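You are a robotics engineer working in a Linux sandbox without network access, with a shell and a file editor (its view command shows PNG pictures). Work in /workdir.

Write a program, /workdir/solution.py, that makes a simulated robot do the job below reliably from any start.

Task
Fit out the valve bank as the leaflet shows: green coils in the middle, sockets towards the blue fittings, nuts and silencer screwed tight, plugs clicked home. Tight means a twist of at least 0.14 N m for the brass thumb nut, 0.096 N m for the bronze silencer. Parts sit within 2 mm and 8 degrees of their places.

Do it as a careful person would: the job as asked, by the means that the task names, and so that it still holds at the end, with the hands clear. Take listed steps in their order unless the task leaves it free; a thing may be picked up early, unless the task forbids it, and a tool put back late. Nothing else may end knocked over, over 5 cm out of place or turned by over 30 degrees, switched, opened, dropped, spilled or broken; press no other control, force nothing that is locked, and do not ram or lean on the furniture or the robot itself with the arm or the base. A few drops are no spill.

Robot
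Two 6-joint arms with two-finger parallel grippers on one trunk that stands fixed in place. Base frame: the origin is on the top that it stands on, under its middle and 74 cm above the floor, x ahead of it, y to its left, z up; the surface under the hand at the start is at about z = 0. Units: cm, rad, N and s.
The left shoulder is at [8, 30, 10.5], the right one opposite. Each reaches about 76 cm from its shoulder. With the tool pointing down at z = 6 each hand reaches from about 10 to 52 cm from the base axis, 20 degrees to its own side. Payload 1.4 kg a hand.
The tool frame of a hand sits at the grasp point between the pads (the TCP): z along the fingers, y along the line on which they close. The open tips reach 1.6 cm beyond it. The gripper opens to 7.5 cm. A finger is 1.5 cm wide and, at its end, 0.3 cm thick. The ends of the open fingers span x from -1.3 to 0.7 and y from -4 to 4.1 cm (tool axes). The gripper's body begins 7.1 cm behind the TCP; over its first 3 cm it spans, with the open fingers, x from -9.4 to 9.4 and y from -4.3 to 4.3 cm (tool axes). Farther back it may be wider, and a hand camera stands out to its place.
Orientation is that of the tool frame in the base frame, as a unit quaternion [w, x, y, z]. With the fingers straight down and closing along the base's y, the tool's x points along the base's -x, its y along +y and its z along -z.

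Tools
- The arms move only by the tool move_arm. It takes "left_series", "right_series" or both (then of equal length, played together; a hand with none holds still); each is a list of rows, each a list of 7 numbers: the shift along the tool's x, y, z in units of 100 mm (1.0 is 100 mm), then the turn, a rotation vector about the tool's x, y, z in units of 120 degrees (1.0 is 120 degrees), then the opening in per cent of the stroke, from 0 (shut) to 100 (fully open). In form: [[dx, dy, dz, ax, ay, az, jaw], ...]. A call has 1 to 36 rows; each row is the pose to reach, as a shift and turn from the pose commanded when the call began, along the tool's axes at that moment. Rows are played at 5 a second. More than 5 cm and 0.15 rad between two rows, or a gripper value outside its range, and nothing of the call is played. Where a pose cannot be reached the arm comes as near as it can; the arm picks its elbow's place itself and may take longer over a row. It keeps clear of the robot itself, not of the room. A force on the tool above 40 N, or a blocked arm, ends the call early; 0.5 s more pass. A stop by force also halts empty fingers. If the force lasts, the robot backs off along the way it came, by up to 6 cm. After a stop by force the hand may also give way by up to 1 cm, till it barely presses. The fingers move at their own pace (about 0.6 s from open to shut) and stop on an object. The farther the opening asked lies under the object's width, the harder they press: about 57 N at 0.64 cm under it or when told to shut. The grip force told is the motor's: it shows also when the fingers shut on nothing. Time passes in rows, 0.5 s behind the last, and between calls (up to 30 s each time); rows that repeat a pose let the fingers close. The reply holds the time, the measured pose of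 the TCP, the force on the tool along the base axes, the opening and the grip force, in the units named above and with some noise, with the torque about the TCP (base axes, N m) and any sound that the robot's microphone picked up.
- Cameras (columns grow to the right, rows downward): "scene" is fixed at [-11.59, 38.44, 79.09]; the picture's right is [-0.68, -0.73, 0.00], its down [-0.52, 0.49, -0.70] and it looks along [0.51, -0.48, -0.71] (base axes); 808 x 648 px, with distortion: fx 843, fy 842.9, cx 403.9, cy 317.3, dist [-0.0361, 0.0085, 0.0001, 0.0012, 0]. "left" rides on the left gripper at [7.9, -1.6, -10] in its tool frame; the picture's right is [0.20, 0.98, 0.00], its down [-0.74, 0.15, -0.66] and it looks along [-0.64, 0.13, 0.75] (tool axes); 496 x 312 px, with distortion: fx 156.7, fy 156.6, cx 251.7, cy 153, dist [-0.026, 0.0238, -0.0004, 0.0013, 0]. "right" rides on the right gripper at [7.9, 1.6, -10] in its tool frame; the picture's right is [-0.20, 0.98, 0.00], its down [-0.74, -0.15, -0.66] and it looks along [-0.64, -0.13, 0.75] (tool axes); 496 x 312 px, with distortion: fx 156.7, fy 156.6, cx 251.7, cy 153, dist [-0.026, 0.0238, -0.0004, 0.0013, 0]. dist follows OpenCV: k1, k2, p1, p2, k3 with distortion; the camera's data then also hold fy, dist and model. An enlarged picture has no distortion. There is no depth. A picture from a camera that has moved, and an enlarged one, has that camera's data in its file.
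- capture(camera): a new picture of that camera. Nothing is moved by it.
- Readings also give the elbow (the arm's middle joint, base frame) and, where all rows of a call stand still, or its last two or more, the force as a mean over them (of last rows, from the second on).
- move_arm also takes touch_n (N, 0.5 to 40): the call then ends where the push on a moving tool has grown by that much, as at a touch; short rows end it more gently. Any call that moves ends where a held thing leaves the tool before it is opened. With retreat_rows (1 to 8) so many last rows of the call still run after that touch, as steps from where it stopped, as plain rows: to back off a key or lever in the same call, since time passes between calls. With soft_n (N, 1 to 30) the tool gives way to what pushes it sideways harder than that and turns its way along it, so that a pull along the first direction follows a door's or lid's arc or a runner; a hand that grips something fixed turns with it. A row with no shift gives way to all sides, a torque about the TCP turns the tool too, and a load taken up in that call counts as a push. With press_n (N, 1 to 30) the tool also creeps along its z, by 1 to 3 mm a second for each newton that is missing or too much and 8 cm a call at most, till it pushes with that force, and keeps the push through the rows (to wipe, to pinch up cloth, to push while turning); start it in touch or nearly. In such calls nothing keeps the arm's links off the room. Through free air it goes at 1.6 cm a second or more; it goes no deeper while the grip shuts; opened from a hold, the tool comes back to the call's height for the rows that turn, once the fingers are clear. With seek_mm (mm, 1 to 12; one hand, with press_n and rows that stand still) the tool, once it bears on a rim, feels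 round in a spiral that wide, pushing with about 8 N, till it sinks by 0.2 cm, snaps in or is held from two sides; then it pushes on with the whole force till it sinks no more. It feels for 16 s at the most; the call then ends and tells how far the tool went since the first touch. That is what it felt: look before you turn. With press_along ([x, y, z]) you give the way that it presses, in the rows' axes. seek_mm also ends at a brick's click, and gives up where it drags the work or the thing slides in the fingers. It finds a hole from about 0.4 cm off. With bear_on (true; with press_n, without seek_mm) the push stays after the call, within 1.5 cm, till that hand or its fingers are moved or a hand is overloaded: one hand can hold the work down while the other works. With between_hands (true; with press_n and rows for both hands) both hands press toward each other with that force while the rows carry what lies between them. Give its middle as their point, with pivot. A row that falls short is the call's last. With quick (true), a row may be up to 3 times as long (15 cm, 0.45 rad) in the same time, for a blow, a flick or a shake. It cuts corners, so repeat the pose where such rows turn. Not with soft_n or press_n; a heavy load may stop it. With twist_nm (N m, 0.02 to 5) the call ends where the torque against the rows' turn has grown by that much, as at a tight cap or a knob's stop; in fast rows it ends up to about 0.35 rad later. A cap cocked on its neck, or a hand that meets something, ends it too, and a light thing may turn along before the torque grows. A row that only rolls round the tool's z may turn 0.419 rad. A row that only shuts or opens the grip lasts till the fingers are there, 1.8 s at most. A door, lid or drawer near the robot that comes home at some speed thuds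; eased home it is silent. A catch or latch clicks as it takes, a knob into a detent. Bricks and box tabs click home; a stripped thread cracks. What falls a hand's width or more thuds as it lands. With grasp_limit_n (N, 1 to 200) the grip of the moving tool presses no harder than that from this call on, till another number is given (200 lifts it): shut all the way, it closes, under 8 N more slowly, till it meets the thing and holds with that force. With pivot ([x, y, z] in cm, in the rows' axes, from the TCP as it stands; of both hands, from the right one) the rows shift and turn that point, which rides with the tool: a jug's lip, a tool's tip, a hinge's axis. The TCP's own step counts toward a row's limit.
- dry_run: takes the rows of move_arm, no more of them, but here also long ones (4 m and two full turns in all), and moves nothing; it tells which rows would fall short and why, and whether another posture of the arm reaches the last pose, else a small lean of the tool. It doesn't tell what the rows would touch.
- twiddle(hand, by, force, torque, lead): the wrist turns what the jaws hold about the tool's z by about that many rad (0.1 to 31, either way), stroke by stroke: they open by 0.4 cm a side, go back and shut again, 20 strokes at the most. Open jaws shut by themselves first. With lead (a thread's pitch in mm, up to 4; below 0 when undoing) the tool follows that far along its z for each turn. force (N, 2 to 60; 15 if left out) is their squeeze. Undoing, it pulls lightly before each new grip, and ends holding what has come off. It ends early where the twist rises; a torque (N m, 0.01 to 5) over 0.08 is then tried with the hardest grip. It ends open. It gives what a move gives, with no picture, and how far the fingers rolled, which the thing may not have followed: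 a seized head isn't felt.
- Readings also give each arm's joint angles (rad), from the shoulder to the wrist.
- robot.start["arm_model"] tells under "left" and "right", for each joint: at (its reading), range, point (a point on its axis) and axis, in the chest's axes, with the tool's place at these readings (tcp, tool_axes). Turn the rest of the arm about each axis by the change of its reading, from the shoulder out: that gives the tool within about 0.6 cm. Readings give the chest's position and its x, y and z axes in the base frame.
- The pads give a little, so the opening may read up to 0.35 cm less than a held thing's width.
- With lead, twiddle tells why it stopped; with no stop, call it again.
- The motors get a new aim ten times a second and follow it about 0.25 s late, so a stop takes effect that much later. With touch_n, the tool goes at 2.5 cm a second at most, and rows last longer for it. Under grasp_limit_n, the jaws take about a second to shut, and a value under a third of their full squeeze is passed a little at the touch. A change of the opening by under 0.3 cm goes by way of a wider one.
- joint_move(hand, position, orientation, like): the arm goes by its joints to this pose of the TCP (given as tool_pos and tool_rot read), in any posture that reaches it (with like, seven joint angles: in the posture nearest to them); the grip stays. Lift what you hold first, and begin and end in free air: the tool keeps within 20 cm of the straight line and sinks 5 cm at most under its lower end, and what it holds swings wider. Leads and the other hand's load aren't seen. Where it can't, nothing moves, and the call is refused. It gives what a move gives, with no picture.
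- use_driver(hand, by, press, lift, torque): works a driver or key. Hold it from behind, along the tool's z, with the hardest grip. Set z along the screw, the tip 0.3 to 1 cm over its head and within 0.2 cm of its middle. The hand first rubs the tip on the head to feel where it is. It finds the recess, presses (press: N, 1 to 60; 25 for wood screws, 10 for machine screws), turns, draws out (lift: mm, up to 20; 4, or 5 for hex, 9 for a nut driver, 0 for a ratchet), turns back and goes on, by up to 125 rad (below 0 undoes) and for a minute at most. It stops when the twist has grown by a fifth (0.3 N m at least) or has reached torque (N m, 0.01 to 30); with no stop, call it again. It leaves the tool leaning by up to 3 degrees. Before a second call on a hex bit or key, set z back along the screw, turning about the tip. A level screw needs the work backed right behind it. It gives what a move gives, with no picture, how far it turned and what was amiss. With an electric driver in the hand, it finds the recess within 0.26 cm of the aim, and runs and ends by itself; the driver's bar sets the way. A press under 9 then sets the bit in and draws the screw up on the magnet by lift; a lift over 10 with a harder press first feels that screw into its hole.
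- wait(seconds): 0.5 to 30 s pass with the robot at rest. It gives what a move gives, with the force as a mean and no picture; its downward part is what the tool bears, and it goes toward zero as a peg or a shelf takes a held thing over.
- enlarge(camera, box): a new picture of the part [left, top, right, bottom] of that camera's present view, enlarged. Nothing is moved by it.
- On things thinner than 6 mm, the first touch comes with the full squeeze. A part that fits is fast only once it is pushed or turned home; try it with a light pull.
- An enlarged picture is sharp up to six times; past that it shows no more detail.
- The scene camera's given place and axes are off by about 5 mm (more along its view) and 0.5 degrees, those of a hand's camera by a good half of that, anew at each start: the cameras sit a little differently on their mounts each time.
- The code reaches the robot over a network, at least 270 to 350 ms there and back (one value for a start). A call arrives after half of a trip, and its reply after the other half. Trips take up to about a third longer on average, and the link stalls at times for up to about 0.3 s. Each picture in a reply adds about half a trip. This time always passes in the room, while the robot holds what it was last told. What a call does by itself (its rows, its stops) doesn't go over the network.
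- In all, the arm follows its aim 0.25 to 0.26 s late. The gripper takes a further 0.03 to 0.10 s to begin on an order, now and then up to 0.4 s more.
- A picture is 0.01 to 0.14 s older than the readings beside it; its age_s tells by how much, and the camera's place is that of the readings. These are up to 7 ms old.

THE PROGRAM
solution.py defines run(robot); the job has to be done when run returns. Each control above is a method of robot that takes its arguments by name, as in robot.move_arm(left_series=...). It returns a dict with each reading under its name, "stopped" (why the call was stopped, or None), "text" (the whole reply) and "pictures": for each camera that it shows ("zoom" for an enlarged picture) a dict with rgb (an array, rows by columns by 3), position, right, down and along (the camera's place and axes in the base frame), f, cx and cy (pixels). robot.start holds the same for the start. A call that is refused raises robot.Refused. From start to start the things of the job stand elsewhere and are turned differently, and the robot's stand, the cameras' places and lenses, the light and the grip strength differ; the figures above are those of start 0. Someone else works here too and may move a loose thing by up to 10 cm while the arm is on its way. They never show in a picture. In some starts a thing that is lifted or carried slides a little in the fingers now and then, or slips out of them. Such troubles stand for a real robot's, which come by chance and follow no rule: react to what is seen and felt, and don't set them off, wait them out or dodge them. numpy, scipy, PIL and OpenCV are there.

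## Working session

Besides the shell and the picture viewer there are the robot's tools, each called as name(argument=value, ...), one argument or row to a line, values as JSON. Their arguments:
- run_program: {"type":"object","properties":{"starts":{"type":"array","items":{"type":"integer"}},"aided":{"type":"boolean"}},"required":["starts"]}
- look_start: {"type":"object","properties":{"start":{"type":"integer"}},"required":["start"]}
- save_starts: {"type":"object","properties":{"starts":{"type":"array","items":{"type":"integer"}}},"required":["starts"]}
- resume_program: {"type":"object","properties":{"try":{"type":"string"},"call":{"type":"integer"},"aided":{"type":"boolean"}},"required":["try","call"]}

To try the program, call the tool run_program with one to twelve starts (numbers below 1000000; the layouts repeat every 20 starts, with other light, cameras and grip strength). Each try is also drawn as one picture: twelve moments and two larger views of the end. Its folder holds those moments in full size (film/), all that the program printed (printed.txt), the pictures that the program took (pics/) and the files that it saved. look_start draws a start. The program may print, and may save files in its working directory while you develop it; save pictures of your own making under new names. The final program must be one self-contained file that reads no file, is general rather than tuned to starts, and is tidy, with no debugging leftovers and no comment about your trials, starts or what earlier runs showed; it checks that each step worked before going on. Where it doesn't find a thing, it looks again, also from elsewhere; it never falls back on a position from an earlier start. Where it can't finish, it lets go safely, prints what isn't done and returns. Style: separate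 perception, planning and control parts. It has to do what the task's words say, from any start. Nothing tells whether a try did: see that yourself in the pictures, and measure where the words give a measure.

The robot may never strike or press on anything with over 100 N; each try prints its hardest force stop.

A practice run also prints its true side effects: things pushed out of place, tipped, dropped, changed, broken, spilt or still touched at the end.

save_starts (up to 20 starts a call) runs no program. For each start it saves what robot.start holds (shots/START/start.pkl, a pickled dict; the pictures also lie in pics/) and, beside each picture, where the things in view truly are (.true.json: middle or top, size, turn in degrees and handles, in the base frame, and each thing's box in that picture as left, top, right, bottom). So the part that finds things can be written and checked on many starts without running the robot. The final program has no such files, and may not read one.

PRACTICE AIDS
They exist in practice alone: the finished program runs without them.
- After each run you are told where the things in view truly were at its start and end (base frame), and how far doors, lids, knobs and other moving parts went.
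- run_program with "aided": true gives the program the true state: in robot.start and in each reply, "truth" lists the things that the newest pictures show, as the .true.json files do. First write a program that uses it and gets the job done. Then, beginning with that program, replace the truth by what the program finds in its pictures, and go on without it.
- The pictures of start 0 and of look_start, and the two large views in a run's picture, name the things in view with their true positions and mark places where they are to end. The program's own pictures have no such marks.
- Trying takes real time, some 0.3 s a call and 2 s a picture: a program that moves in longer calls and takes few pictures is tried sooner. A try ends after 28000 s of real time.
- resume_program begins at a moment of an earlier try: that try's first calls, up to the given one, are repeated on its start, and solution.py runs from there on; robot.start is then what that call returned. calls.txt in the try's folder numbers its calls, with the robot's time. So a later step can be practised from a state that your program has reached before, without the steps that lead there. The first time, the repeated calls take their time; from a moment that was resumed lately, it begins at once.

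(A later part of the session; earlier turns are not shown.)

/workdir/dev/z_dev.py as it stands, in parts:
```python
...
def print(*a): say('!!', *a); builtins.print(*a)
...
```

run_program(
  starts=[100,101,102,103,104,105,106,107,108,109],
  aided=false,
)

```text
start 100: the program ran to its end; ended at 1591 s after 761 calls; force stops 0; side effects: none; picture: runs/032_start100/film.png
truly, at the start (base frame, cm): black valve coil middle [29.9, 11.0, 3.0], turned -90.0 degrees; green valve coil middle [29.9, 17.5, 3.0], turned -90.0 degrees; green valve coil middle [39.8, 11.2, 3.0], turned 15.0 degrees; black valve coil middle [41.4, 17.5, 3.0], turned -90.0 degrees; brass thumb nut middle [37.6, -10.0, 2.2], turned 94.0 degrees; brass thumb nut middle [20.0, -23.8, 0.7], turned 127.0 degrees; brass thumb nut middle [37.5, -22.4, 2.2], turned 103.0 degrees; brass thumb nut middle [41.6, -33.3, 2.2], turned 53.0 degrees; orange indicator plug middle [30.2, -26.5, 3.2], turned 116.0 degrees; orange indicator plug middle [48.5, -17.7, 3.2], turned 26.0 degrees; orange indicator plug middle [51.6, -26.3, 1.1], turned -30.0 degrees; orange indicator plug middle [19.2, -30.2, 1.7], turned 159.0 degrees; bronze silencer middle [23.4, -28.0, 3.3], turned 152.0 degrees; blue work shirt middle [32.6, 38.8, 4.4], its own corners (two of the hem, then the upper outer ends) [[23.3, 38.0, 0.3], [33.6, 40.5, 0.2], [24.5, 26.4, 1.2], [25.8, 44.7, 0.1]], the middle of its top edge [43.4, 35.6, 0.5], 12% lying open; grey work shirt middle [33.8, -52.1, 4.6], its own corners (two of the hem, then the upper outer ends) [[43.3, -56.3, 0.2], [40.4, -54.5, 0.2], [43.5, -48.2, 3.1], [43.3, -49.4, 0.4]], the middle of its top edge [28.0, -49.9, 8.0], 12% lying open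; valve board middle [35.9, -7.5, 1.4], turned -90.0 degrees
truly, at the end (base frame, cm): black valve coil middle [30.6, 2.9, 5.5], turned -90.0 degrees; green valve coil middle [30.6, -2.3, 5.5], turned -91.0 degrees; green valve coil middle [30.6, -7.5, 5.5], turned -89.0 degrees; black valve coil middle [30.6, -12.7, 5.5], turned -90.0 degrees; brass thumb nut middle [32.1, -2.3, 7.7], turned 64.0 degrees; brass thumb nut middle [32.1, -12.7, 7.7], turned -2.0 degrees; brass thumb nut middle [32.1, -7.5, 7.7], turned 133.0 degrees; brass thumb nut middle [32.1, 2.9, 7.7], turned 111.0 degrees; orange indicator plug middle [28.9, 2.9, 6.4], turned 90.0 degrees; orange indicator plug middle [28.9, -2.3, 6.4], turned -91.0 degrees; orange indicator plug middle [28.8, -12.7, 6.4], turned -180.0 degrees; orange indicator plug middle [28.8, -7.5, 6.4], turned -90.0 degrees; bronze silencer middle [32.1, -18.1, 5.0], turned 61.0 degrees; blue work shirt middle [32.6, 38.8, 4.4], its own corners (two of the hem, then the upper outer ends) [[23.3, 38.0, 0.3], [33.6, 40.5, 0.2], [24.5, 26.4, 1.2], [25.8, 44.7, 0.1]], the middle of its top edge [43.4, 35.6, 0.5], 12% lying open; grey work shirt middle [33.8, -52.1, 4.6], its own corners (two of the hem, then the upper outer ends) [[43.3, -56.3, 0.2], [40.4, -54.5, 0.2], [43.5, -48.2, 3.1], [43.3, -49.4, 0.4]], the middle of its top edge [28.0, -49.9, 8.0], 12% lying open; valve manifold middle [29.7, -7.5, 4.8], turned -90.0 degrees
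The valve bank is fitted out.

start 101: the program ran to its end; ended at 1774 s after 893 calls; force stops 0; side effects: none; picture: runs/032_start101/film.png
truly, at the start (base frame, cm): black valve coil middle [29.9, 21.0, 3.0], turned -90.0 degrees; green valve coil middle [29.9, 27.5, 3.0], turned -90.0 degrees; green valve coil middle [41.4, 21.0, 3.0], turned -90.0 degrees; black valve coil middle [44.7, 28.8, 3.0], turned 39.0 degrees; brass thumb nut middle [47.3, -2.3, 2.2], turned -57.0 degrees; brass thumb nut middle [39.2, -8.8, 2.2], turned 37.0 degrees; brass thumb nut middle [37.2, 1.6, 2.2], turned 10.0 degrees; brass thumb nut middle [43.2, -23.6, 2.2], turned 149.0 degrees; orange indicator plug middle [36.2, -27.5, 1.1], turned -88.0 degrees; orange indicator plug middle [23.6, -27.3, 1.7], turned 85.0 degrees; orange indicator plug middle [37.6, 7.0, 3.2], turned 171.0 degrees; orange indicator plug middle [31.1, -20.6, 3.2], turned -109.0 degrees; bronze silencer middle [40.5, 12.4, 3.3], turned -162.0 degrees; grey work shirt middle [33.8, -42.1, 4.6], its own corners (two of the hem, then the upper outer ends) [[43.3, -46.3, 0.2], [40.4, -44.5, 0.2], [43.5, -38.2, 3.1], [43.3, -39.4, 0.4]], the middle of its top edge [28.0, -39.9, 8.0], 12% lying open; blue work shirt middle [32.6, 48.8, 4.4], its own corners (two of the hem, then the upper outer ends) [[23.3, 48.0, 0.3], [33.6, 50.5, 0.2], [24.5, 36.4, 1.2], [25.8, 54.7, 0.1]], the middle of its top edge [43.4, 45.6, 0.5], 12% lying open; valve board middle [35.9, 2.5, 1.4], turned -90.0 degrees
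truly, at the end (base frame, cm): black valve coil middle [30.6, 12.9, 5.5], turned -91.0 degrees; green valve coil middle [30.6, 7.7, 5.5], turned -91.0 degrees; green valve coil middle [30.6, 2.5, 5.5], turned -91.0 degrees; black valve coil middle [30.6, -2.7, 5.5], turned -89.0 degrees; brass thumb nut middle [32.1, -2.7, 7.7], turned -92.0 degrees; brass thumb nut middle [32.1, 7.7, 7.7], turned -7.0 degrees; brass thumb nut middle [32.1, 12.9, 7.7], turned -4.0 degrees; brass thumb nut middle [32.1, 2.5, 7.7], turned 1.0 degrees; orange indicator plug middle [28.8, -2.7, 6.3], turned 0.0 degrees; orange indicator plug middle [28.9, 7.7, 6.3], turned 2.0 degrees; orange indicator plug middle [28.9, 12.9, 6.3], turned 180.0 degrees; orange indicator plug middle [28.8, 2.5, 6.4], turned -179.0 degrees; bronze silencer middle [32.0, -8.1, 5.0], turned 16.0 degrees; grey work shirt middle [33.8, -42.1, 4.6], its own corners (two of the hem, then the upper outer ends) [[43.3, -46.3, 0.2], [40.4, -44.5, 0.2], [43.4, -38.0, 3.2], [43.3, -39.5, 0.4]], the middle of its top edge [27.9, -39.9, 7.9], 12% lying open; blue work shirt middle [32.6, 48.8, 4.4], its own corners (two of the hem, then the upper outer ends) [[23.3, 48.0, 0.3], [33.6, 50.5, 0.2], [24.5, 36.4, 1.2], [25.8, 54.7, 0.1]], the middle of its top edge [43.4, 45.6, 0.5], 12% lying open; valve manifold middle [29.7, 2.5, 4.8], turned -90.0 degrees
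The valve bank is fitted out.

start 102: the program ran to its end; ended at 1461 s after 742 calls; force stops 0; side effects: none; picture: runs/032_start102/film.png
truly, at the start (base frame, cm): black valve coil middle [24.9, 16.0, 3.0], turned -90.0 degrees; green valve coil middle [16.0, 24.2, 1.5], turned -2.0 degrees; green valve coil middle [40.6, 15.9, 3.0], turned 149.0 degrees; black valve coil middle [43.4, 28.6, 1.5], turned 71.0 degrees; brass thumb nut middle [39.6, -16.6, 2.2], turned -141.0 degrees; brass thumb nut middle [32.6, 22.2, 2.2], turned 140.0 degrees; brass thumb nut middle [41.3, -9.6, 2.2], turned 148.0 degrees; brass thumb nut middle [35.4, 4.5, 2.2], turned 117.0 degrees; orange indicator plug middle [36.1, -27.2, 3.2], turned 121.0 degrees; orange indicator plug middle [18.3, -22.0, 3.2], turned -48.0 degrees; orange indicator plug middle [19.6, -33.8, 1.1], turned -175.0 degrees; orange indicator plug middle [42.8, -28.0, 3.2], turned 170.0 degrees; bronze silencer middle [26.2, -21.0, 3.3], turned -83.0 degrees; blue work shirt middle [27.6, 43.8, 4.4], its own corners (two of the hem, then the upper outer ends) [[18.3, 43.0, 0.3], [28.6, 45.5, 0.2], [19.5, 31.4, 1.2], [20.8, 49.7, 0.1]], the middle of its top edge [38.4, 40.6, 0.5], 12% lying open; grey work shirt middle [28.8, -47.1, 4.6], its own corners (two of the hem, then the upper outer ends) [[38.3, -51.3, 0.2], [35.4, -49.5, 0.2], [38.5, -43.2, 3.1], [38.3, -44.4, 0.4]], the middle of its top edge [23.0, -44.9, 8.0], 12% lying open; valve leaflet middle [56.8, -6.9, 13.3], turned -89.0 degrees
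truly, at the end (base frame, cm): black valve coil middle [25.6, 7.9, 5.5], turned -90.0 degrees; green valve coil middle [25.6, -2.4, 5.5], turned -90.0 degrees; green valve coil middle [25.6, 2.7, 5.5], turned -91.0 degrees; black valve coil middle [25.6, -7.6, 5.5], turned -90.0 degrees; brass thumb nut middle [27.1, -2.5, 7.7], turned 83.0 degrees; brass thumb nut middle [27.1, 2.7, 7.7], turned 148.0 degrees; brass thumb nut middle [27.1, -7.7, 7.7], turned -3.0 degrees; brass thumb nut middle [27.1, 7.9, 7.7], turned 70.0 degrees; orange indicator plug middle [23.9, -2.4, 6.3], turned -1.0 degrees; orange indicator plug middle [23.9, 2.7, 6.3], turned 180.0 degrees; orange indicator plug middle [23.8, -7.7, 6.4], turned 90.0 degrees; orange indicator plug middle [23.9, 7.9, 6.4], turned -90.0 degrees; bronze silencer middle [27.1, -13.1, 5.0], turned -119.0 degrees; blue work shirt middle [27.6, 43.8, 4.4], its own corners (two of the hem, then the upper outer ends) [[18.3, 43.0, 0.3], [28.6, 45.5, 0.2], [19.5, 31.4, 1.2], [20.8, 49.7, 0.1]], the middle of its top edge [38.4, 40.6, 0.5], 12% lying open; grey work shirt middle [28.8, -47.1, 4.6], its own corners (two of the hem, then the upper outer ends) [[38.3, -51.3, 0.2], [35.4, -49.5, 0.2], [38.5, -43.2, 3.1], [38.3, -44.4, 0.4]], the middle of its top edge [23.0, -44.9, 8.0], 12% lying open; valve manifold middle [24.7, -2.5, 4.8], turned -90.0 degrees
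The valve bank is fitted out.

start 103: the program ran to its end; ended at 1610 s after 769 calls; force stops 0; side effects: none; picture: runs/032_start103/film.png
truly, at the start (base frame, cm): black valve coil middle [29.9, 21.0, 3.0], turned -90.0 degrees; green valve coil middle [25.4, 29.2, 3.0], turned 144.0 degrees; green valve coil middle [41.4, 21.0, 3.0], turned -90.0 degrees; black valve coil middle [41.4, 27.5, 3.0], turned -90.0 degrees; brass thumb nut middle [43.0, 4.2, 2.2], turned -132.0 degrees; brass thumb nut middle [50.2, -17.2, 0.7], turned 110.0 degrees; brass thumb nut middle [38.7, -22.9, 2.2], turned -115.0 degrees; brass thumb nut middle [40.8, 12.7, 2.2], turned -71.0 degrees; orange indicator plug middle [47.6, -5.8, 3.2], turned -168.0 degrees; orange indicator plug middle [24.1, -27.7, 1.7], turned 6.0 degrees; orange indicator plug middle [47.5, -28.9, 1.1], turned 6.0 degrees; orange indicator plug middle [30.8, -23.3, 3.2], turned -170.0 degrees; bronze silencer middle [20.0, -14.1, 1.8], turned -5.0 degrees; grey work shirt middle [33.8, -42.1, 4.6], its own corners (two of the hem, then the upper outer ends) [[43.3, -46.3, 0.2], [40.4, -44.5, 0.2], [43.5, -38.2, 3.1], [43.3, -39.4, 0.4]], the middle of its top edge [28.0, -39.9, 8.0], 12% lying open; blue work shirt middle [32.6, 48.8, 4.4], its own corners (two of the hem, then the upper outer ends) [[23.3, 48.0, 0.3], [33.6, 50.5, 0.2], [24.5, 36.4, 1.2], [25.8, 54.7, 0.1]], the middle of its top edge [43.4, 45.6, 0.5], 12% lying open; valve leaflet middle [62.2, 15.0, 13.3], turned -89.0 degrees
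truly, at the end (base frame, cm): black valve coil middle [30.6, -2.7, 5.5], turned -90.0 degrees; green valve coil middle [30.6, 2.5, 5.5], turned -90.0 degrees; green valve coil middle [30.6, 7.7, 5.5], turned -90.0 degrees; black valve coil middle [30.6, 12.9, 5.5], turned -90.0 degrees; brass thumb nut middle [32.1, 7.7, 7.7], turned 91.0 degrees; brass thumb nut middle [32.1, -2.7, 7.7], turned -37.0 degrees; brass thumb nut middle [32.1, 2.5, 7.7], turned -105.0 degrees; brass thumb nut middle [32.1, 12.9, 7.7], turned -60.0 degrees; orange indicator plug middle [29.0, 12.9, 6.4], turned 93.0 degrees; orange indicator plug middle [28.9, 7.7, 6.3], turned -88.0 degrees; orange indicator plug middle [28.8, -2.7, 6.4], turned 90.0 degrees; orange indicator plug middle [28.8, 2.4, 6.4], turned 180.0 degrees; bronze silencer middle [32.0, -8.1, 5.0], turned -91.0 degrees; grey work shirt middle [33.8, -42.1, 4.6], its own corners (two of the hem, then the upper outer ends) [[43.3, -46.3, 0.2], [40.4, -44.5, 0.2], [43.5, -38.2, 3.1], [43.3, -39.4, 0.4]], the middle of its top edge [28.0, -39.9, 8.0], 12% lying open; blue work shirt middle [32.6, 48.8, 4.4], its own corners (two of the hem, then the upper outer ends) [[23.3, 48.0, 0.3], [33.6, 50.5, 0.2], [24.5, 36.4, 1.2], [25.8, 54.7, 0.1]], the middle of its top edge [43.4, 45.6, 0.5], 12% lying open; valve leaflet middle [62.2, 15.0, 13.3], turned -89.0 degrees
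plug 4: the plug is not where it was
The valve bank is fitted out.

start 104: the program ran to its end; ended at 1517 s after 752 calls; force stops 0; side effects: none; picture: runs/032_start104/film.png
truly, at the start (base frame, cm): black valve coil middle [29.9, 31.0, 3.0], turned -90.0 degrees; green valve coil middle [27.6, 37.2, 3.0], turned 150.0 degrees; green valve coil middle [41.4, 31.0, 3.0], turned -90.0 degrees; black valve coil middle [41.0, 39.0, 3.0], turned -15.0 degrees; brass thumb nut middle [49.7, 17.6, 1.1], turned -90.0 degrees; brass thumb nut middle [39.1, 7.6, 2.2], turned -133.0 degrees; brass thumb nut middle [38.4, 18.7, 2.2], turned -60.0 degrees; brass thumb nut middle [20.5, -17.7, 0.7], turned 159.0 degrees; orange indicator plug middle [34.2, -9.8, 3.2], turned 72.0 degrees; orange indicator plug middle [48.3, -5.2, 3.2], turned 36.0 degrees; orange indicator plug middle [46.5, 4.9, 3.2], turned -128.0 degrees; orange indicator plug middle [43.4, -17.6, 1.1], turned -7.0 degrees; bronze silencer middle [37.3, -1.0, 3.3], turned 64.0 degrees; grey work shirt middle [33.8, -32.1, 4.6], its own corners (two of the hem, then the upper outer ends) [[43.3, -36.3, 0.2], [40.4, -34.5, 0.2], [43.5, -28.2, 3.0], [43.3, -29.4, 0.4]], the middle of its top edge [27.9, -29.9, 7.9], 12% lying open; valve board middle [35.9, 12.5, 1.4], turned -90.0 degrees; valve manifold middle [29.7, 12.5, 4.8], turned -90.0 degrees
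truly, at the end (base frame, cm): black valve coil middle [30.7, 7.2, 5.5], turned -90.0 degrees; green valve coil middle [30.7, 12.5, 5.5], turned -91.0 degrees; green valve coil middle [30.6, 17.6, 5.5], turned -90.0 degrees; black valve coil middle [30.6, 22.8, 5.5], turned -90.0 degrees; brass thumb nut middle [32.1, 7.3, 7.7], turned -73.0 degrees; brass thumb nut middle [32.1, 17.7, 7.7], turned 142.0 degrees; brass thumb nut middle [32.1, 22.9, 7.7], turned -75.0 degrees; brass thumb nut middle [32.1, 12.5, 7.7], turned -23.0 degrees; orange indicator plug middle [28.9, 17.7, 6.3], turned 90.0 degrees; orange indicator plug middle [29.0, 12.5, 6.3], turned 0.0 degrees; orange indicator plug middle [28.9, 22.9, 6.3], turned -90.0 degrees; orange indicator plug middle [28.9, 7.2, 6.4], turned -180.0 degrees; bronze silencer middle [32.1, 1.9, 5.0], turned 165.0 degrees; grey work shirt middle [33.8, -32.1, 4.6], its own corners (two of the hem, then the upper outer ends) [[43.3, -36.3, 0.2], [40.4, -34.5, 0.2], [43.5, -28.2, 3.1], [43.3, -29.4, 0.4]], the middle of its top edge [27.9, -29.9, 7.9], 12% lying open; blue work shirt middle [32.6, 58.8, 4.4], its own corners (two of the hem, then the upper outer ends) [[23.3, 58.0, 0.3], [33.6, 60.5, 0.2], [24.5, 46.4, 1.2], [25.8, 64.7, 0.1]], the middle of its top edge [43.4, 55.6, 0.5], 12% lying open; valve manifold middle [29.8, 12.5, 4.8], turned -90.0 degrees
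nut 1: the nut is not where it was
The valve bank is fitted out.

start 105: the program ran to its end; ended at 1635 s after 790 calls; force stops 0; side effects: none; picture: runs/032_start105/film.png
truly, at the start (base frame, cm): black valve coil middle [28.0, 29.6, 3.0], turned 102.0 degrees; green valve coil middle [27.5, 37.5, 3.0], turned -170.0 degrees; green valve coil middle [45.4, 25.0, 3.0], turned -65.0 degrees; black valve coil middle [47.4, 37.6, 3.0], turned 178.0 degrees; brass thumb nut middle [38.4, 24.2, 2.2], turned 95.0 degrees; brass thumb nut middle [39.9, -4.6, 2.2], turned -75.0 degrees; brass thumb nut middle [18.2, -5.1, 0.7], turned 25.0 degrees; brass thumb nut middle [39.6, 7.1, 2.2], turned 113.0 degrees; orange indicator plug middle [37.1, -17.8, 1.1], turned -131.0 degrees; orange indicator plug middle [21.4, -14.5, 1.7], turned 22.0 degrees; orange indicator plug middle [44.3, -8.7, 3.2], turned 42.0 degrees; orange indicator plug middle [39.6, -11.2, 3.2], turned -164.0 degrees; bronze silencer middle [25.9, -16.2, 1.8], turned -74.0 degrees; grey work shirt middle [33.8, -32.1, 4.6], its own corners (two of the hem, then the upper outer ends) [[43.3, -36.3, 0.2], [40.4, -34.5, 0.2], [43.5, -28.2, 3.0], [43.3, -29.4, 0.4]], the middle of its top edge [27.9, -29.9, 7.9], 12% lying open; valve board middle [35.9, 12.5, 1.4], turned -90.0 degrees; valve manifold middle [29.7, 12.5, 4.8], turned -90.0 degrees
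truly, at the end (base frame, cm): black valve coil middle [30.7, 7.3, 5.5], turned -90.0 degrees; green valve coil middle [30.7, 17.7, 5.5], turned -90.0 degrees; green valve coil middle [30.7, 12.5, 5.5], turned -91.0 degrees; black valve coil middle [30.7, 22.9, 5.5], turned -90.0 degrees; brass thumb nut middle [32.2, 17.7, 7.7], turned 0.0 degrees; brass thumb nut middle [32.2, 7.3, 7.7], turned -110.0 degrees; brass thumb nut middle [32.2, 12.5, 7.7], turned -1.0 degrees; brass thumb nut middle [32.2, 22.9, 7.7], turned 64.0 degrees; orange indicator plug middle [28.9, 7.3, 6.3], turned 180.0 degrees; orange indicator plug middle [28.9, 22.9, 6.3], turned 0.0 degrees; orange indicator plug middle [29.0, 12.5, 6.3], turned 89.0 degrees; orange indicator plug middle [29.0, 17.7, 6.3], turned -91.0 degrees; bronze silencer middle [32.2, 1.9, 5.0], turned -166.0 degrees; grey work shirt middle [33.8, -32.1, 4.6], its own corners (two of the hem, then the upper outer ends) [[43.3, -36.3, 0.2], [40.4, -34.5, 0.2], [43.5, -28.2, 3.0], [43.3, -29.4, 0.4]], the middle of its top edge [27.9, -29.9, 7.9], 12% lying open; blue work shirt middle [32.6, 58.8, 4.4], its own corners (two of the hem, then the upper outer ends) [[23.3, 58.0, 0.3], [33.6, 60.5, 0.2], [24.5, 46.4, 1.2], [25.8, 64.7, 0.1]], the middle of its top edge [43.4, 55.6, 0.5], 12% lying open; valve manifold middle [29.8, 12.5, 4.8], turned -90.0 degrees
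nut 4: the nut is not where it was
plug 4: the plug has moved in the fingers
The valve bank is fitted out.

start 106: the program ran to its end; ended at 1521 s after 757 calls; force stops 0; side effects: none; picture: runs/032_start106/film.png
truly, at the start (base frame, cm): black valve coil middle [29.9, 26.0, 3.0], turned -90.0 degrees; green valve coil middle [29.9, 32.5, 3.0], turned -90.0 degrees; green valve coil middle [41.4, 26.0, 3.0], turned -90.0 degrees; black valve coil middle [41.4, 32.5, 3.0], turned -90.0 degrees; brass thumb nut middle [48.6, 32.3, 2.2], turned 91.0 degrees; brass thumb nut middle [37.1, 18.0, 2.2], turned 87.0 degrees; brass thumb nut middle [27.1, -8.4, 2.2], turned 96.0 degrees; brass thumb nut middle [38.6, -17.9, 2.2], turned -79.0 degrees; orange indicator plug middle [48.1, -15.1, 3.2], turned -166.0 degrees; orange indicator plug middle [41.6, -22.2, 1.7], turned -13.0 degrees; orange indicator plug middle [28.1, -23.9, 1.1], turned -8.0 degrees; orange indicator plug middle [38.3, 8.6, 3.2], turned 32.0 degrees; bronze silencer middle [43.3, -15.8, 3.3], turned 8.0 degrees; grey work shirt middle [33.8, -37.1, 4.6], its own corners (two of the hem, then the upper outer ends) [[43.3, -41.3, 0.2], [40.4, -39.5, 0.2], [43.5, -33.2, 3.0], [43.3, -34.4, 0.4]], the middle of its top edge [28.0, -34.9, 8.0], 12% lying open; valve board middle [35.9, 7.5, 1.4], turned -90.0 degrees; valve manifold middle [29.7, 7.5, 4.8], turned -90.0 degrees
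truly, at the end (base frame, cm): black valve coil middle [30.6, 17.8, 5.5], turned -90.0 degrees; green valve coil middle [30.7, 12.7, 5.5], turned -90.0 degrees; green valve coil middle [30.6, 7.5, 5.5], turned -90.0 degrees; black valve coil middle [30.6, 2.3, 5.5], turned -90.0 degrees; brass thumb nut middle [32.1, 17.9, 7.7], turned 178.0 degrees; brass thumb nut middle [32.1, 12.7, 7.7], turned 81.0 degrees; brass thumb nut middle [32.1, 7.5, 7.7], turned 150.0 degrees; brass thumb nut middle [32.1, 2.3, 7.7], turned 69.0 degrees; orange indicator plug middle [29.0, 12.6, 6.3], turned 91.0 degrees; orange indicator plug middle [28.9, 7.5, 6.3], turned 1.0 degrees; orange indicator plug middle [28.9, 2.3, 6.4], turned 90.0 degrees; orange indicator plug middle [28.9, 17.8, 6.3], turned 0.0 degrees; bronze silencer middle [32.1, -3.1, 5.0], turned -43.0 degrees; grey work shirt middle [33.6, -37.1, 4.4], its own corners (two of the hem, then the upper outer ends) [[43.3, -41.3, 0.2], [40.4, -39.5, 0.2], [43.4, -33.1, 3.2], [43.3, -34.5, 0.4]], the middle of its top edge [27.0, -34.9, 6.9], 13% lying open; blue work shirt middle [32.6, 53.8, 4.4], its own corners (two of the hem, then the upper outer ends) [[23.3, 53.0, 0.3], [33.6, 55.5, 0.2], [24.5, 41.4, 1.2], [25.8, 59.7, 0.1]], the middle of its top edge [43.4, 50.6, 0.5], 12% lying open; valve manifold middle [29.7, 7.5, 4.8], turned -90.0 degrees
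plug 4: the plug is not where it was
The valve bank is fitted out.

start 107: the program ran to its end; ended at 1527 s after 776 calls; force stops 0; side effects: none; picture: runs/032_start107/film.png
truly, at the start (base frame, cm): black valve coil middle [29.9, 21.0, 3.0], turned -90.0 degrees; green valve coil middle [28.0, 28.3, 3.0], turned -70.0 degrees; green valve coil middle [41.4, 21.0, 3.0], turned -90.0 degrees; black valve coil middle [41.4, 27.5, 3.0], turned -90.0 degrees; brass thumb nut middle [47.5, 25.7, 2.2], turned -43.0 degrees; brass thumb nut middle [43.3, -21.1, 2.2], turned 165.0 degrees; brass thumb nut middle [21.4, -14.0, 0.7], turned 147.0 degrees; brass thumb nut middle [38.1, -11.3, 2.2], turned 162.0 degrees; orange indicator plug middle [36.0, -26.4, 1.7], turned 162.0 degrees; orange indicator plug middle [20.5, -18.4, 1.7], turned 64.0 degrees; orange indicator plug middle [28.6, -28.2, 1.1], turned 70.0 degrees; orange indicator plug middle [24.1, -27.3, 1.7], turned 36.0 degrees; bronze silencer middle [27.6, -16.2, 3.4], turned 175.0 degrees; grey work shirt middle [33.8, -42.1, 4.6], its own corners (two of the hem, then the upper outer ends) [[43.3, -46.3, 0.2], [40.4, -44.5, 0.2], [43.5, -38.2, 3.1], [43.3, -39.4, 0.4]], the middle of its top edge [28.0, -39.9, 8.0], 12% lying open; blue work shirt middle [32.6, 48.8, 4.4], its own corners (two of the hem, then the upper outer ends) [[23.3, 48.0, 0.3], [33.6, 50.5, 0.2], [24.5, 36.4, 1.2], [25.8, 54.7, 0.1]], the middle of its top edge [43.4, 45.6, 0.5], 12% lying open; valve board middle [35.9, 2.5, 1.4], turned -90.0 degrees
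truly, at the end (base frame, cm): black valve coil middle [30.6, 12.9, 5.5], turned -90.0 degrees; green valve coil middle [30.6, 7.7, 5.5], turned -91.0 degrees; green valve coil middle [30.6, 2.5, 5.5], turned -90.0 degrees; black valve coil middle [30.6, -2.7, 5.5], turned -91.0 degrees; brass thumb nut middle [32.1, 12.9, 7.7], turned 3.0 degrees; brass thumb nut middle [32.1, 2.5, 7.7], turned -12.0 degrees; brass thumb nut middle [32.1, 7.7, 7.7], turned -83.0 degrees; brass thumb nut middle [32.1, -2.7, 7.7], turned 149.0 degrees; orange indicator plug middle [28.9, 2.5, 6.4], turned 90.0 degrees; orange indicator plug middle [28.8, -2.7, 6.3], turned 90.0 degrees; bronze silencer middle [32.1, -8.1, 5.0], turned 151.0 degrees; grey work shirt middle [33.8, -42.1, 4.6], its own corners (two of the hem, then the upper outer ends) [[43.3, -46.3, 0.2], [40.4, -44.5, 0.2], [43.5, -38.2, 3.0], [43.3, -39.5, 0.4]], the middle of its top edge [27.9, -39.8, 7.9], 12% lying open; blue work shirt middle [32.6, 48.8, 4.4], its own corners (two of the hem, then the upper outer ends) [[23.3, 48.0, 0.3], [33.6, 50.5, 0.2], [24.5, 36.4, 1.2], [25.8, 54.7, 0.1]], the middle of its top edge [43.4, 45.6, 0.5], 12% lying open; valve manifold middle [29.7, 2.5, 4.8], turned -90.0 degrees; valve board middle [35.9, 2.5, 1.4], turned -90.0 degrees
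nut 3: the nut is not where it was
plug 4: the plug is not where it was
The valve bank is fitted out.

start 108: the program ran to its end; ended at 1509 s after 763 calls; force stops 0; side effects: none; picture: runs/032_start108/film.png
truly, at the start (base frame, cm): black valve coil middle [29.9, 21.0, 3.0], turned -90.0 degrees; green valve coil middle [29.9, 27.5, 3.0], turned -90.0 degrees; green valve coil middle [41.4, 21.0, 3.0], turned -90.0 degrees; black valve coil middle [41.4, 27.5, 3.0], turned -90.0 degrees; brass thumb nut middle [51.2, -21.2, 0.7], turned -174.0 degrees; brass thumb nut middle [38.7, -5.2, 2.2], turned -79.0 degrees; brass thumb nut middle [38.2, 9.8, 2.2], turned -1.0 degrees; brass thumb nut middle [46.9, -16.3, 2.2], turned -101.0 degrees; orange indicator plug middle [40.3, -24.4, 3.2], turned -136.0 degrees; orange indicator plug middle [38.1, -19.8, 3.2], turned -105.0 degrees; orange indicator plug middle [23.3, -16.9, 3.2], turned 7.0 degrees; orange indicator plug middle [48.3, -6.3, 3.2], turned -158.0 degrees; bronze silencer middle [45.4, -24.0, 3.3], turned -87.0 degrees; grey work shirt middle [33.8, -42.1, 4.6], its own corners (two of the hem, then the upper outer ends) [[43.3, -46.3, 0.2], [40.4, -44.5, 0.2], [43.5, -38.2, 3.1], [43.3, -39.4, 0.4]], the middle of its top edge [28.0, -39.9, 8.0], 12% lying open; blue work shirt middle [32.6, 48.8, 4.4], its own corners (two of the hem, then the upper outer ends) [[23.3, 48.0, 0.3], [33.6, 50.5, 0.2], [24.5, 36.4, 1.2], [25.8, 54.7, 0.1]], the middle of its top edge [43.4, 45.6, 0.5], 12% lying open; valve board middle [35.9, 2.5, 1.4], turned -90.0 degrees
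truly, at the end (base frame, cm): black valve coil middle [30.7, 12.9, 5.5], turned -90.0 degrees; green valve coil middle [30.7, 7.7, 5.5], turned -90.0 degrees; green valve coil middle [30.6, 2.5, 5.5], turned -89.0 degrees; black valve coil middle [30.6, -2.7, 5.5], turned -90.0 degrees; brass thumb nut middle [32.1, -2.7, 7.7], turned 147.0 degrees; brass thumb nut middle [32.1, 7.7, 7.7], turned -137.0 degrees; brass thumb nut middle [32.1, 12.9, 7.7], turned -15.0 degrees; brass thumb nut middle [32.1, 2.5, 7.7], turned 142.0 degrees; orange indicator plug middle [28.9, 7.7, 6.4], turned -88.0 degrees; orange indicator plug middle [28.9, 2.5, 6.4], turned 180.0 degrees; orange indicator plug middle [28.9, 12.9, 6.3], turned 88.0 degrees; orange indicator plug middle [28.9, -2.7, 6.3], turned -179.0 degrees; bronze silencer middle [32.1, -8.1, 5.0], turned -90.0 degrees; grey work shirt middle [33.8, -42.1, 4.6], its own corners (two of the hem, then the upper outer ends) [[43.3, -46.3, 0.2], [40.4, -44.5, 0.2], [43.5, -38.2, 3.1], [43.3, -39.4, 0.4]], the middle of its top edge [28.0, -39.9, 8.0], 12% lying open; blue work shirt middle [32.6, 48.8, 4.4], its own corners (two of the hem, then the upper outer ends) [[23.3, 48.0, 0.3], [33.6, 50.5, 0.2], [24.5, 36.4, 1.2], [25.8, 54.7, 0.1]], the middle of its top edge [43.4, 45.6, 0.5], 12% lying open; valve manifold middle [29.8, 2.5, 4.8], turned -90.0 degrees
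coil 3: the left arm did not get there: stopped in row 8 (left hand): the held thing left the tool; the commanded pose is now the measured one
nut 4: the nut is not in the hand as it should be
The valve bank is fitted out.

start 109: the program ran to its end; ended at 1513 s after 731 calls; force stops 0; side effects: none; picture: runs/032_start109/film.png
truly, at the start (base frame, cm): black valve coil middle [23.0, 19.5, 3.0], turned -109.0 degrees; green valve coil middle [24.9, 27.5, 3.0], turned -90.0 degrees; green valve coil middle [36.4, 21.0, 3.0], turned -90.0 degrees; black valve coil middle [44.1, 24.9, 3.0], turned 24.0 degrees; brass thumb nut middle [44.5, 31.7, 0.7], turned -81.0 degrees; brass thumb nut middle [37.0, -12.1, 2.2], turned 123.0 degrees; brass thumb nut middle [36.3, 6.5, 2.2], turned 71.0 degrees; brass thumb nut middle [38.6, 0.6, 2.2], turned 93.0 degrees; orange indicator plug middle [32.9, -7.6, 3.2], turned -19.0 degrees; orange indicator plug middle [13.2, -22.5, 1.7], turned -142.0 degrees; orange indicator plug middle [18.6, -15.9, 3.2], turned -89.0 degrees; orange indicator plug middle [32.0, 9.8, 3.2], turned -71.0 degrees; bronze silencer middle [39.9, -20.2, 3.3], turned -136.0 degrees; grey work shirt middle [28.8, -42.1, 4.6], its own corners (two of the hem, then the upper outer ends) [[38.3, -46.3, 0.2], [35.4, -44.5, 0.2], [38.5, -38.2, 3.1], [38.3, -39.4, 0.4]], the middle of its top edge [23.0, -39.9, 8.0], 12% lying open; blue work shirt middle [27.6, 48.8, 4.4], its own corners (two of the hem, then the upper outer ends) [[18.3, 48.0, 0.3], [28.6, 50.5, 0.2], [19.5, 36.4, 1.2], [20.8, 54.7, 0.1]], the middle of its top edge [38.4, 45.6, 0.5], 12% lying open; valve board middle [30.9, 2.5, 1.4], turned -90.0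 degrees
truly, at the end (base frame, cm): black valve coil middle [25.6, -2.7, 5.5], turned -90.0 degrees; green valve coil middle [25.7, 7.7, 5.5], turned -90.0 degrees; green valve coil middle [25.6, 2.5, 5.5], turned -90.0 degrees; black valve coil middle [25.6, 12.8, 5.5], turned -90.0 degrees; brass thumb nut middle [27.1, -2.7, 7.7], turned 178.0 degrees; brass thumb nut middle [27.1, 2.5, 7.7], turned 1.0 degrees; brass thumb nut middle [27.1, 12.9, 7.7], turned 98.0 degrees; brass thumb nut middle [27.1, 7.7, 7.7], turned -174.0 degrees; orange indicator plug middle [23.9, 7.7, 6.4], turned 0.0 degrees; orange indicator plug middle [24.0, -2.7, 6.3], turned -3.0 degrees; orange indicator plug middle [23.9, 12.9, 6.3], turned -1.0 degrees; orange indicator plug middle [23.8, 2.5, 6.3], turned -91.0 degrees; bronze silencer middle [27.1, -8.1, 5.0], turned -149.0 degrees; grey work shirt middle [28.8, -42.1, 4.6], its own corners (two of the hem, then the upper outer ends) [[38.3, -46.3, 0.2], [35.4, -44.5, 0.2], [38.5, -38.2, 3.1], [38.3, -39.4, 0.4]], the middle of its top edge [23.0, -39.9, 8.0], 12% lying open; blue work shirt middle [27.6, 48.8, 4.4], its own corners (two of the hem, then the upper outer ends) [[18.3, 48.0, 0.3], [28.6, 50.5, 0.2], [19.5, 36.4, 1.2], [20.8, 54.7, 0.1]], the middle of its top edge [38.4, 45.6, 0.5], 12% lying open; valve manifold middle [24.7, 2.5, 4.8], turned -90.0 degrees
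The valve bank is fitted out.
```

```bash
cd /workdir; ls runs/032_start107 runs/032_start107/film; cat runs/032_start107/printed.txt; cmp solution.py runs/032_start107/solution.py && echo same; cp -r dev dev_bak8; cp solution.py dev_bak8/solution_032.py
```

```text
runs/032_start107:
calls.txt
film
film.png
pics
printed.txt
solution.py

runs/032_start107/film:
00_0s.png
01_40s.png
02_90s.png
03_143s.png
04_228s.png
05_329s.png
06_512s.png
07_712s.png
08_884s.png
09_1052s.png
10_1305s.png
11_1527s.png
nut 3: the nut is not where it was
plug 4: the plug is not where it was
The valve bank is fitted out.
same
```

View /workdir/runs/032_start107/film.png

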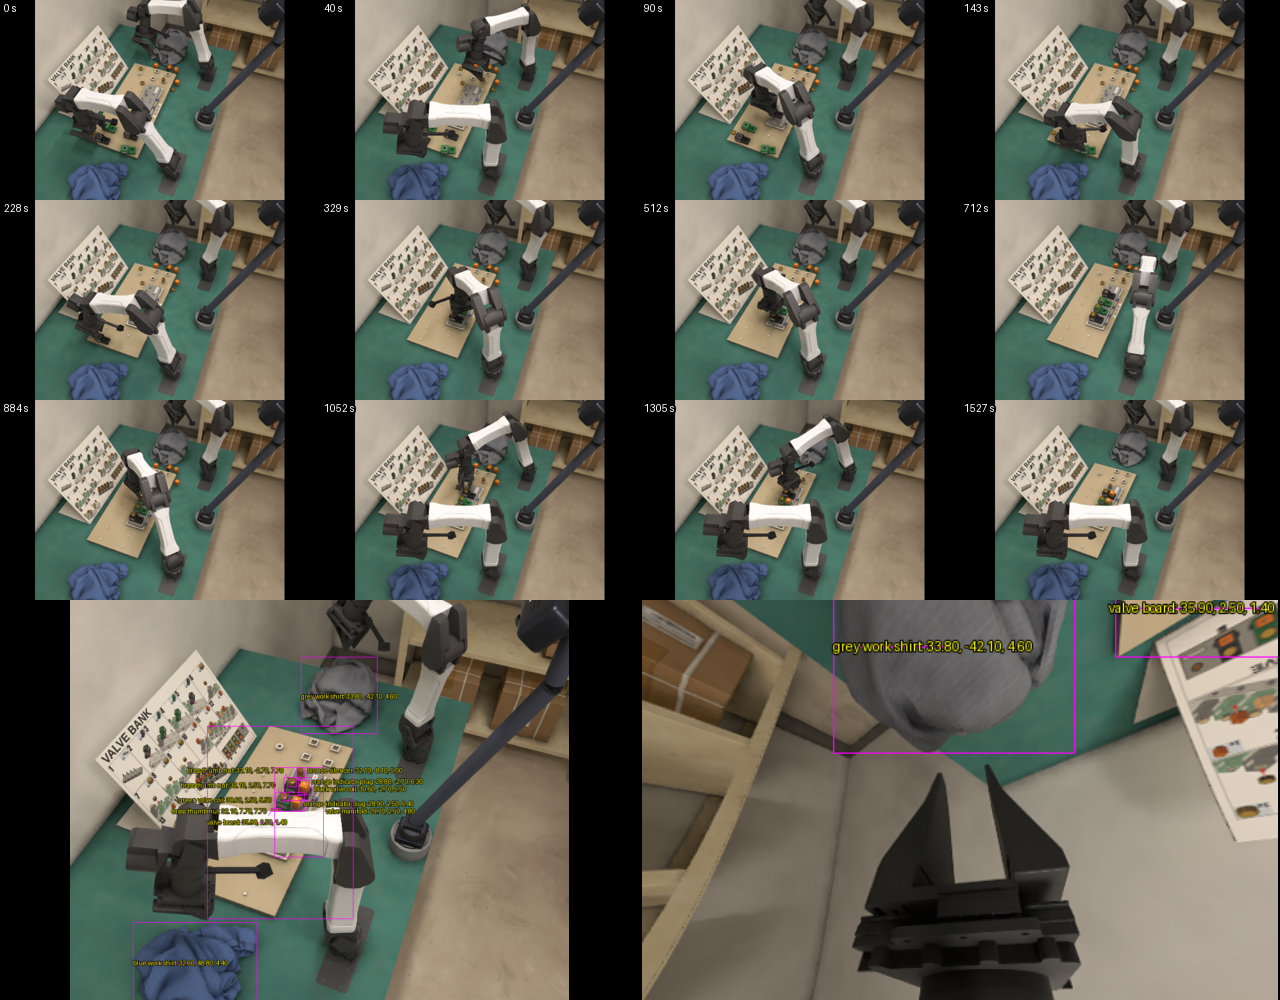

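```bash
cd /workdir; ls runs/032_start107/pics | grep png | tail -12; ls runs/032_start107/pics | wc -l; tail -12 runs/032_start107/calls.txt | cut -c1-200; grep -c "snap" runs/032_start10*/calls.txt
```

```text
793_zoom.png
794_zoom.png
795_zoom.png
801_zoom.png
807_zoom.png
812_zoom.png
817_zoom.png
822_zoom.png
828_zoom.png
834_zoom.png
835_zoom.png
836_zoom.png
602
765 1510.4 s move_arm
766 1512.2 s move_arm
767 1512.4 s enlarge
768 1513.9 s move_arm
769 1516.6 s move_arm
770 1517.6 s joint_move
771 1518.8 s move_arm
772 1520.7 s move_arm
773 1521.0 s enlarge
774 1521.4 s enlarge
775 1521.8 s enlarge
776 1527.0 s move_arm
runs/032_start100/calls.txt:0
runs/032_start101/calls.txt:0
runs/032_start102/calls.txt:0
runs/032_start103/calls.txt:0
runs/032_start104/calls.txt:0
runs/032_start105/calls.txt:0
runs/032_start106/calls.txt:0
runs/032_start107/calls.txt:0
runs/032_start108/calls.txt:0
runs/032_start109/calls.txt:0
```

```bash
cd /workdir; python3 - <<'E'
import cv2,numpy as np
ims=[cv2.imread(f'runs/032_start107/pics/{n}_zoom.png') for n in ('834','835','836','828')]
print([i.shape for i in ims])
ims=[cv2.resize(i,(700,int(700*i.shape[0]/i.shape[1]))) for i in ims]
H=max(i.shape[0] for i in ims)
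ims=[np.pad(i,((0,H-i.shape[0]),(0,0),(0,0))) for i in ims]
cv2.imwrite('v/a.png',np.vstack([np.hstack(ims[:2]),np.hstack(ims[2:])]))
E
```

```text
[(312, 496, 3), (312, 496, 3), (312, 496, 3), (312, 496, 3)]
```

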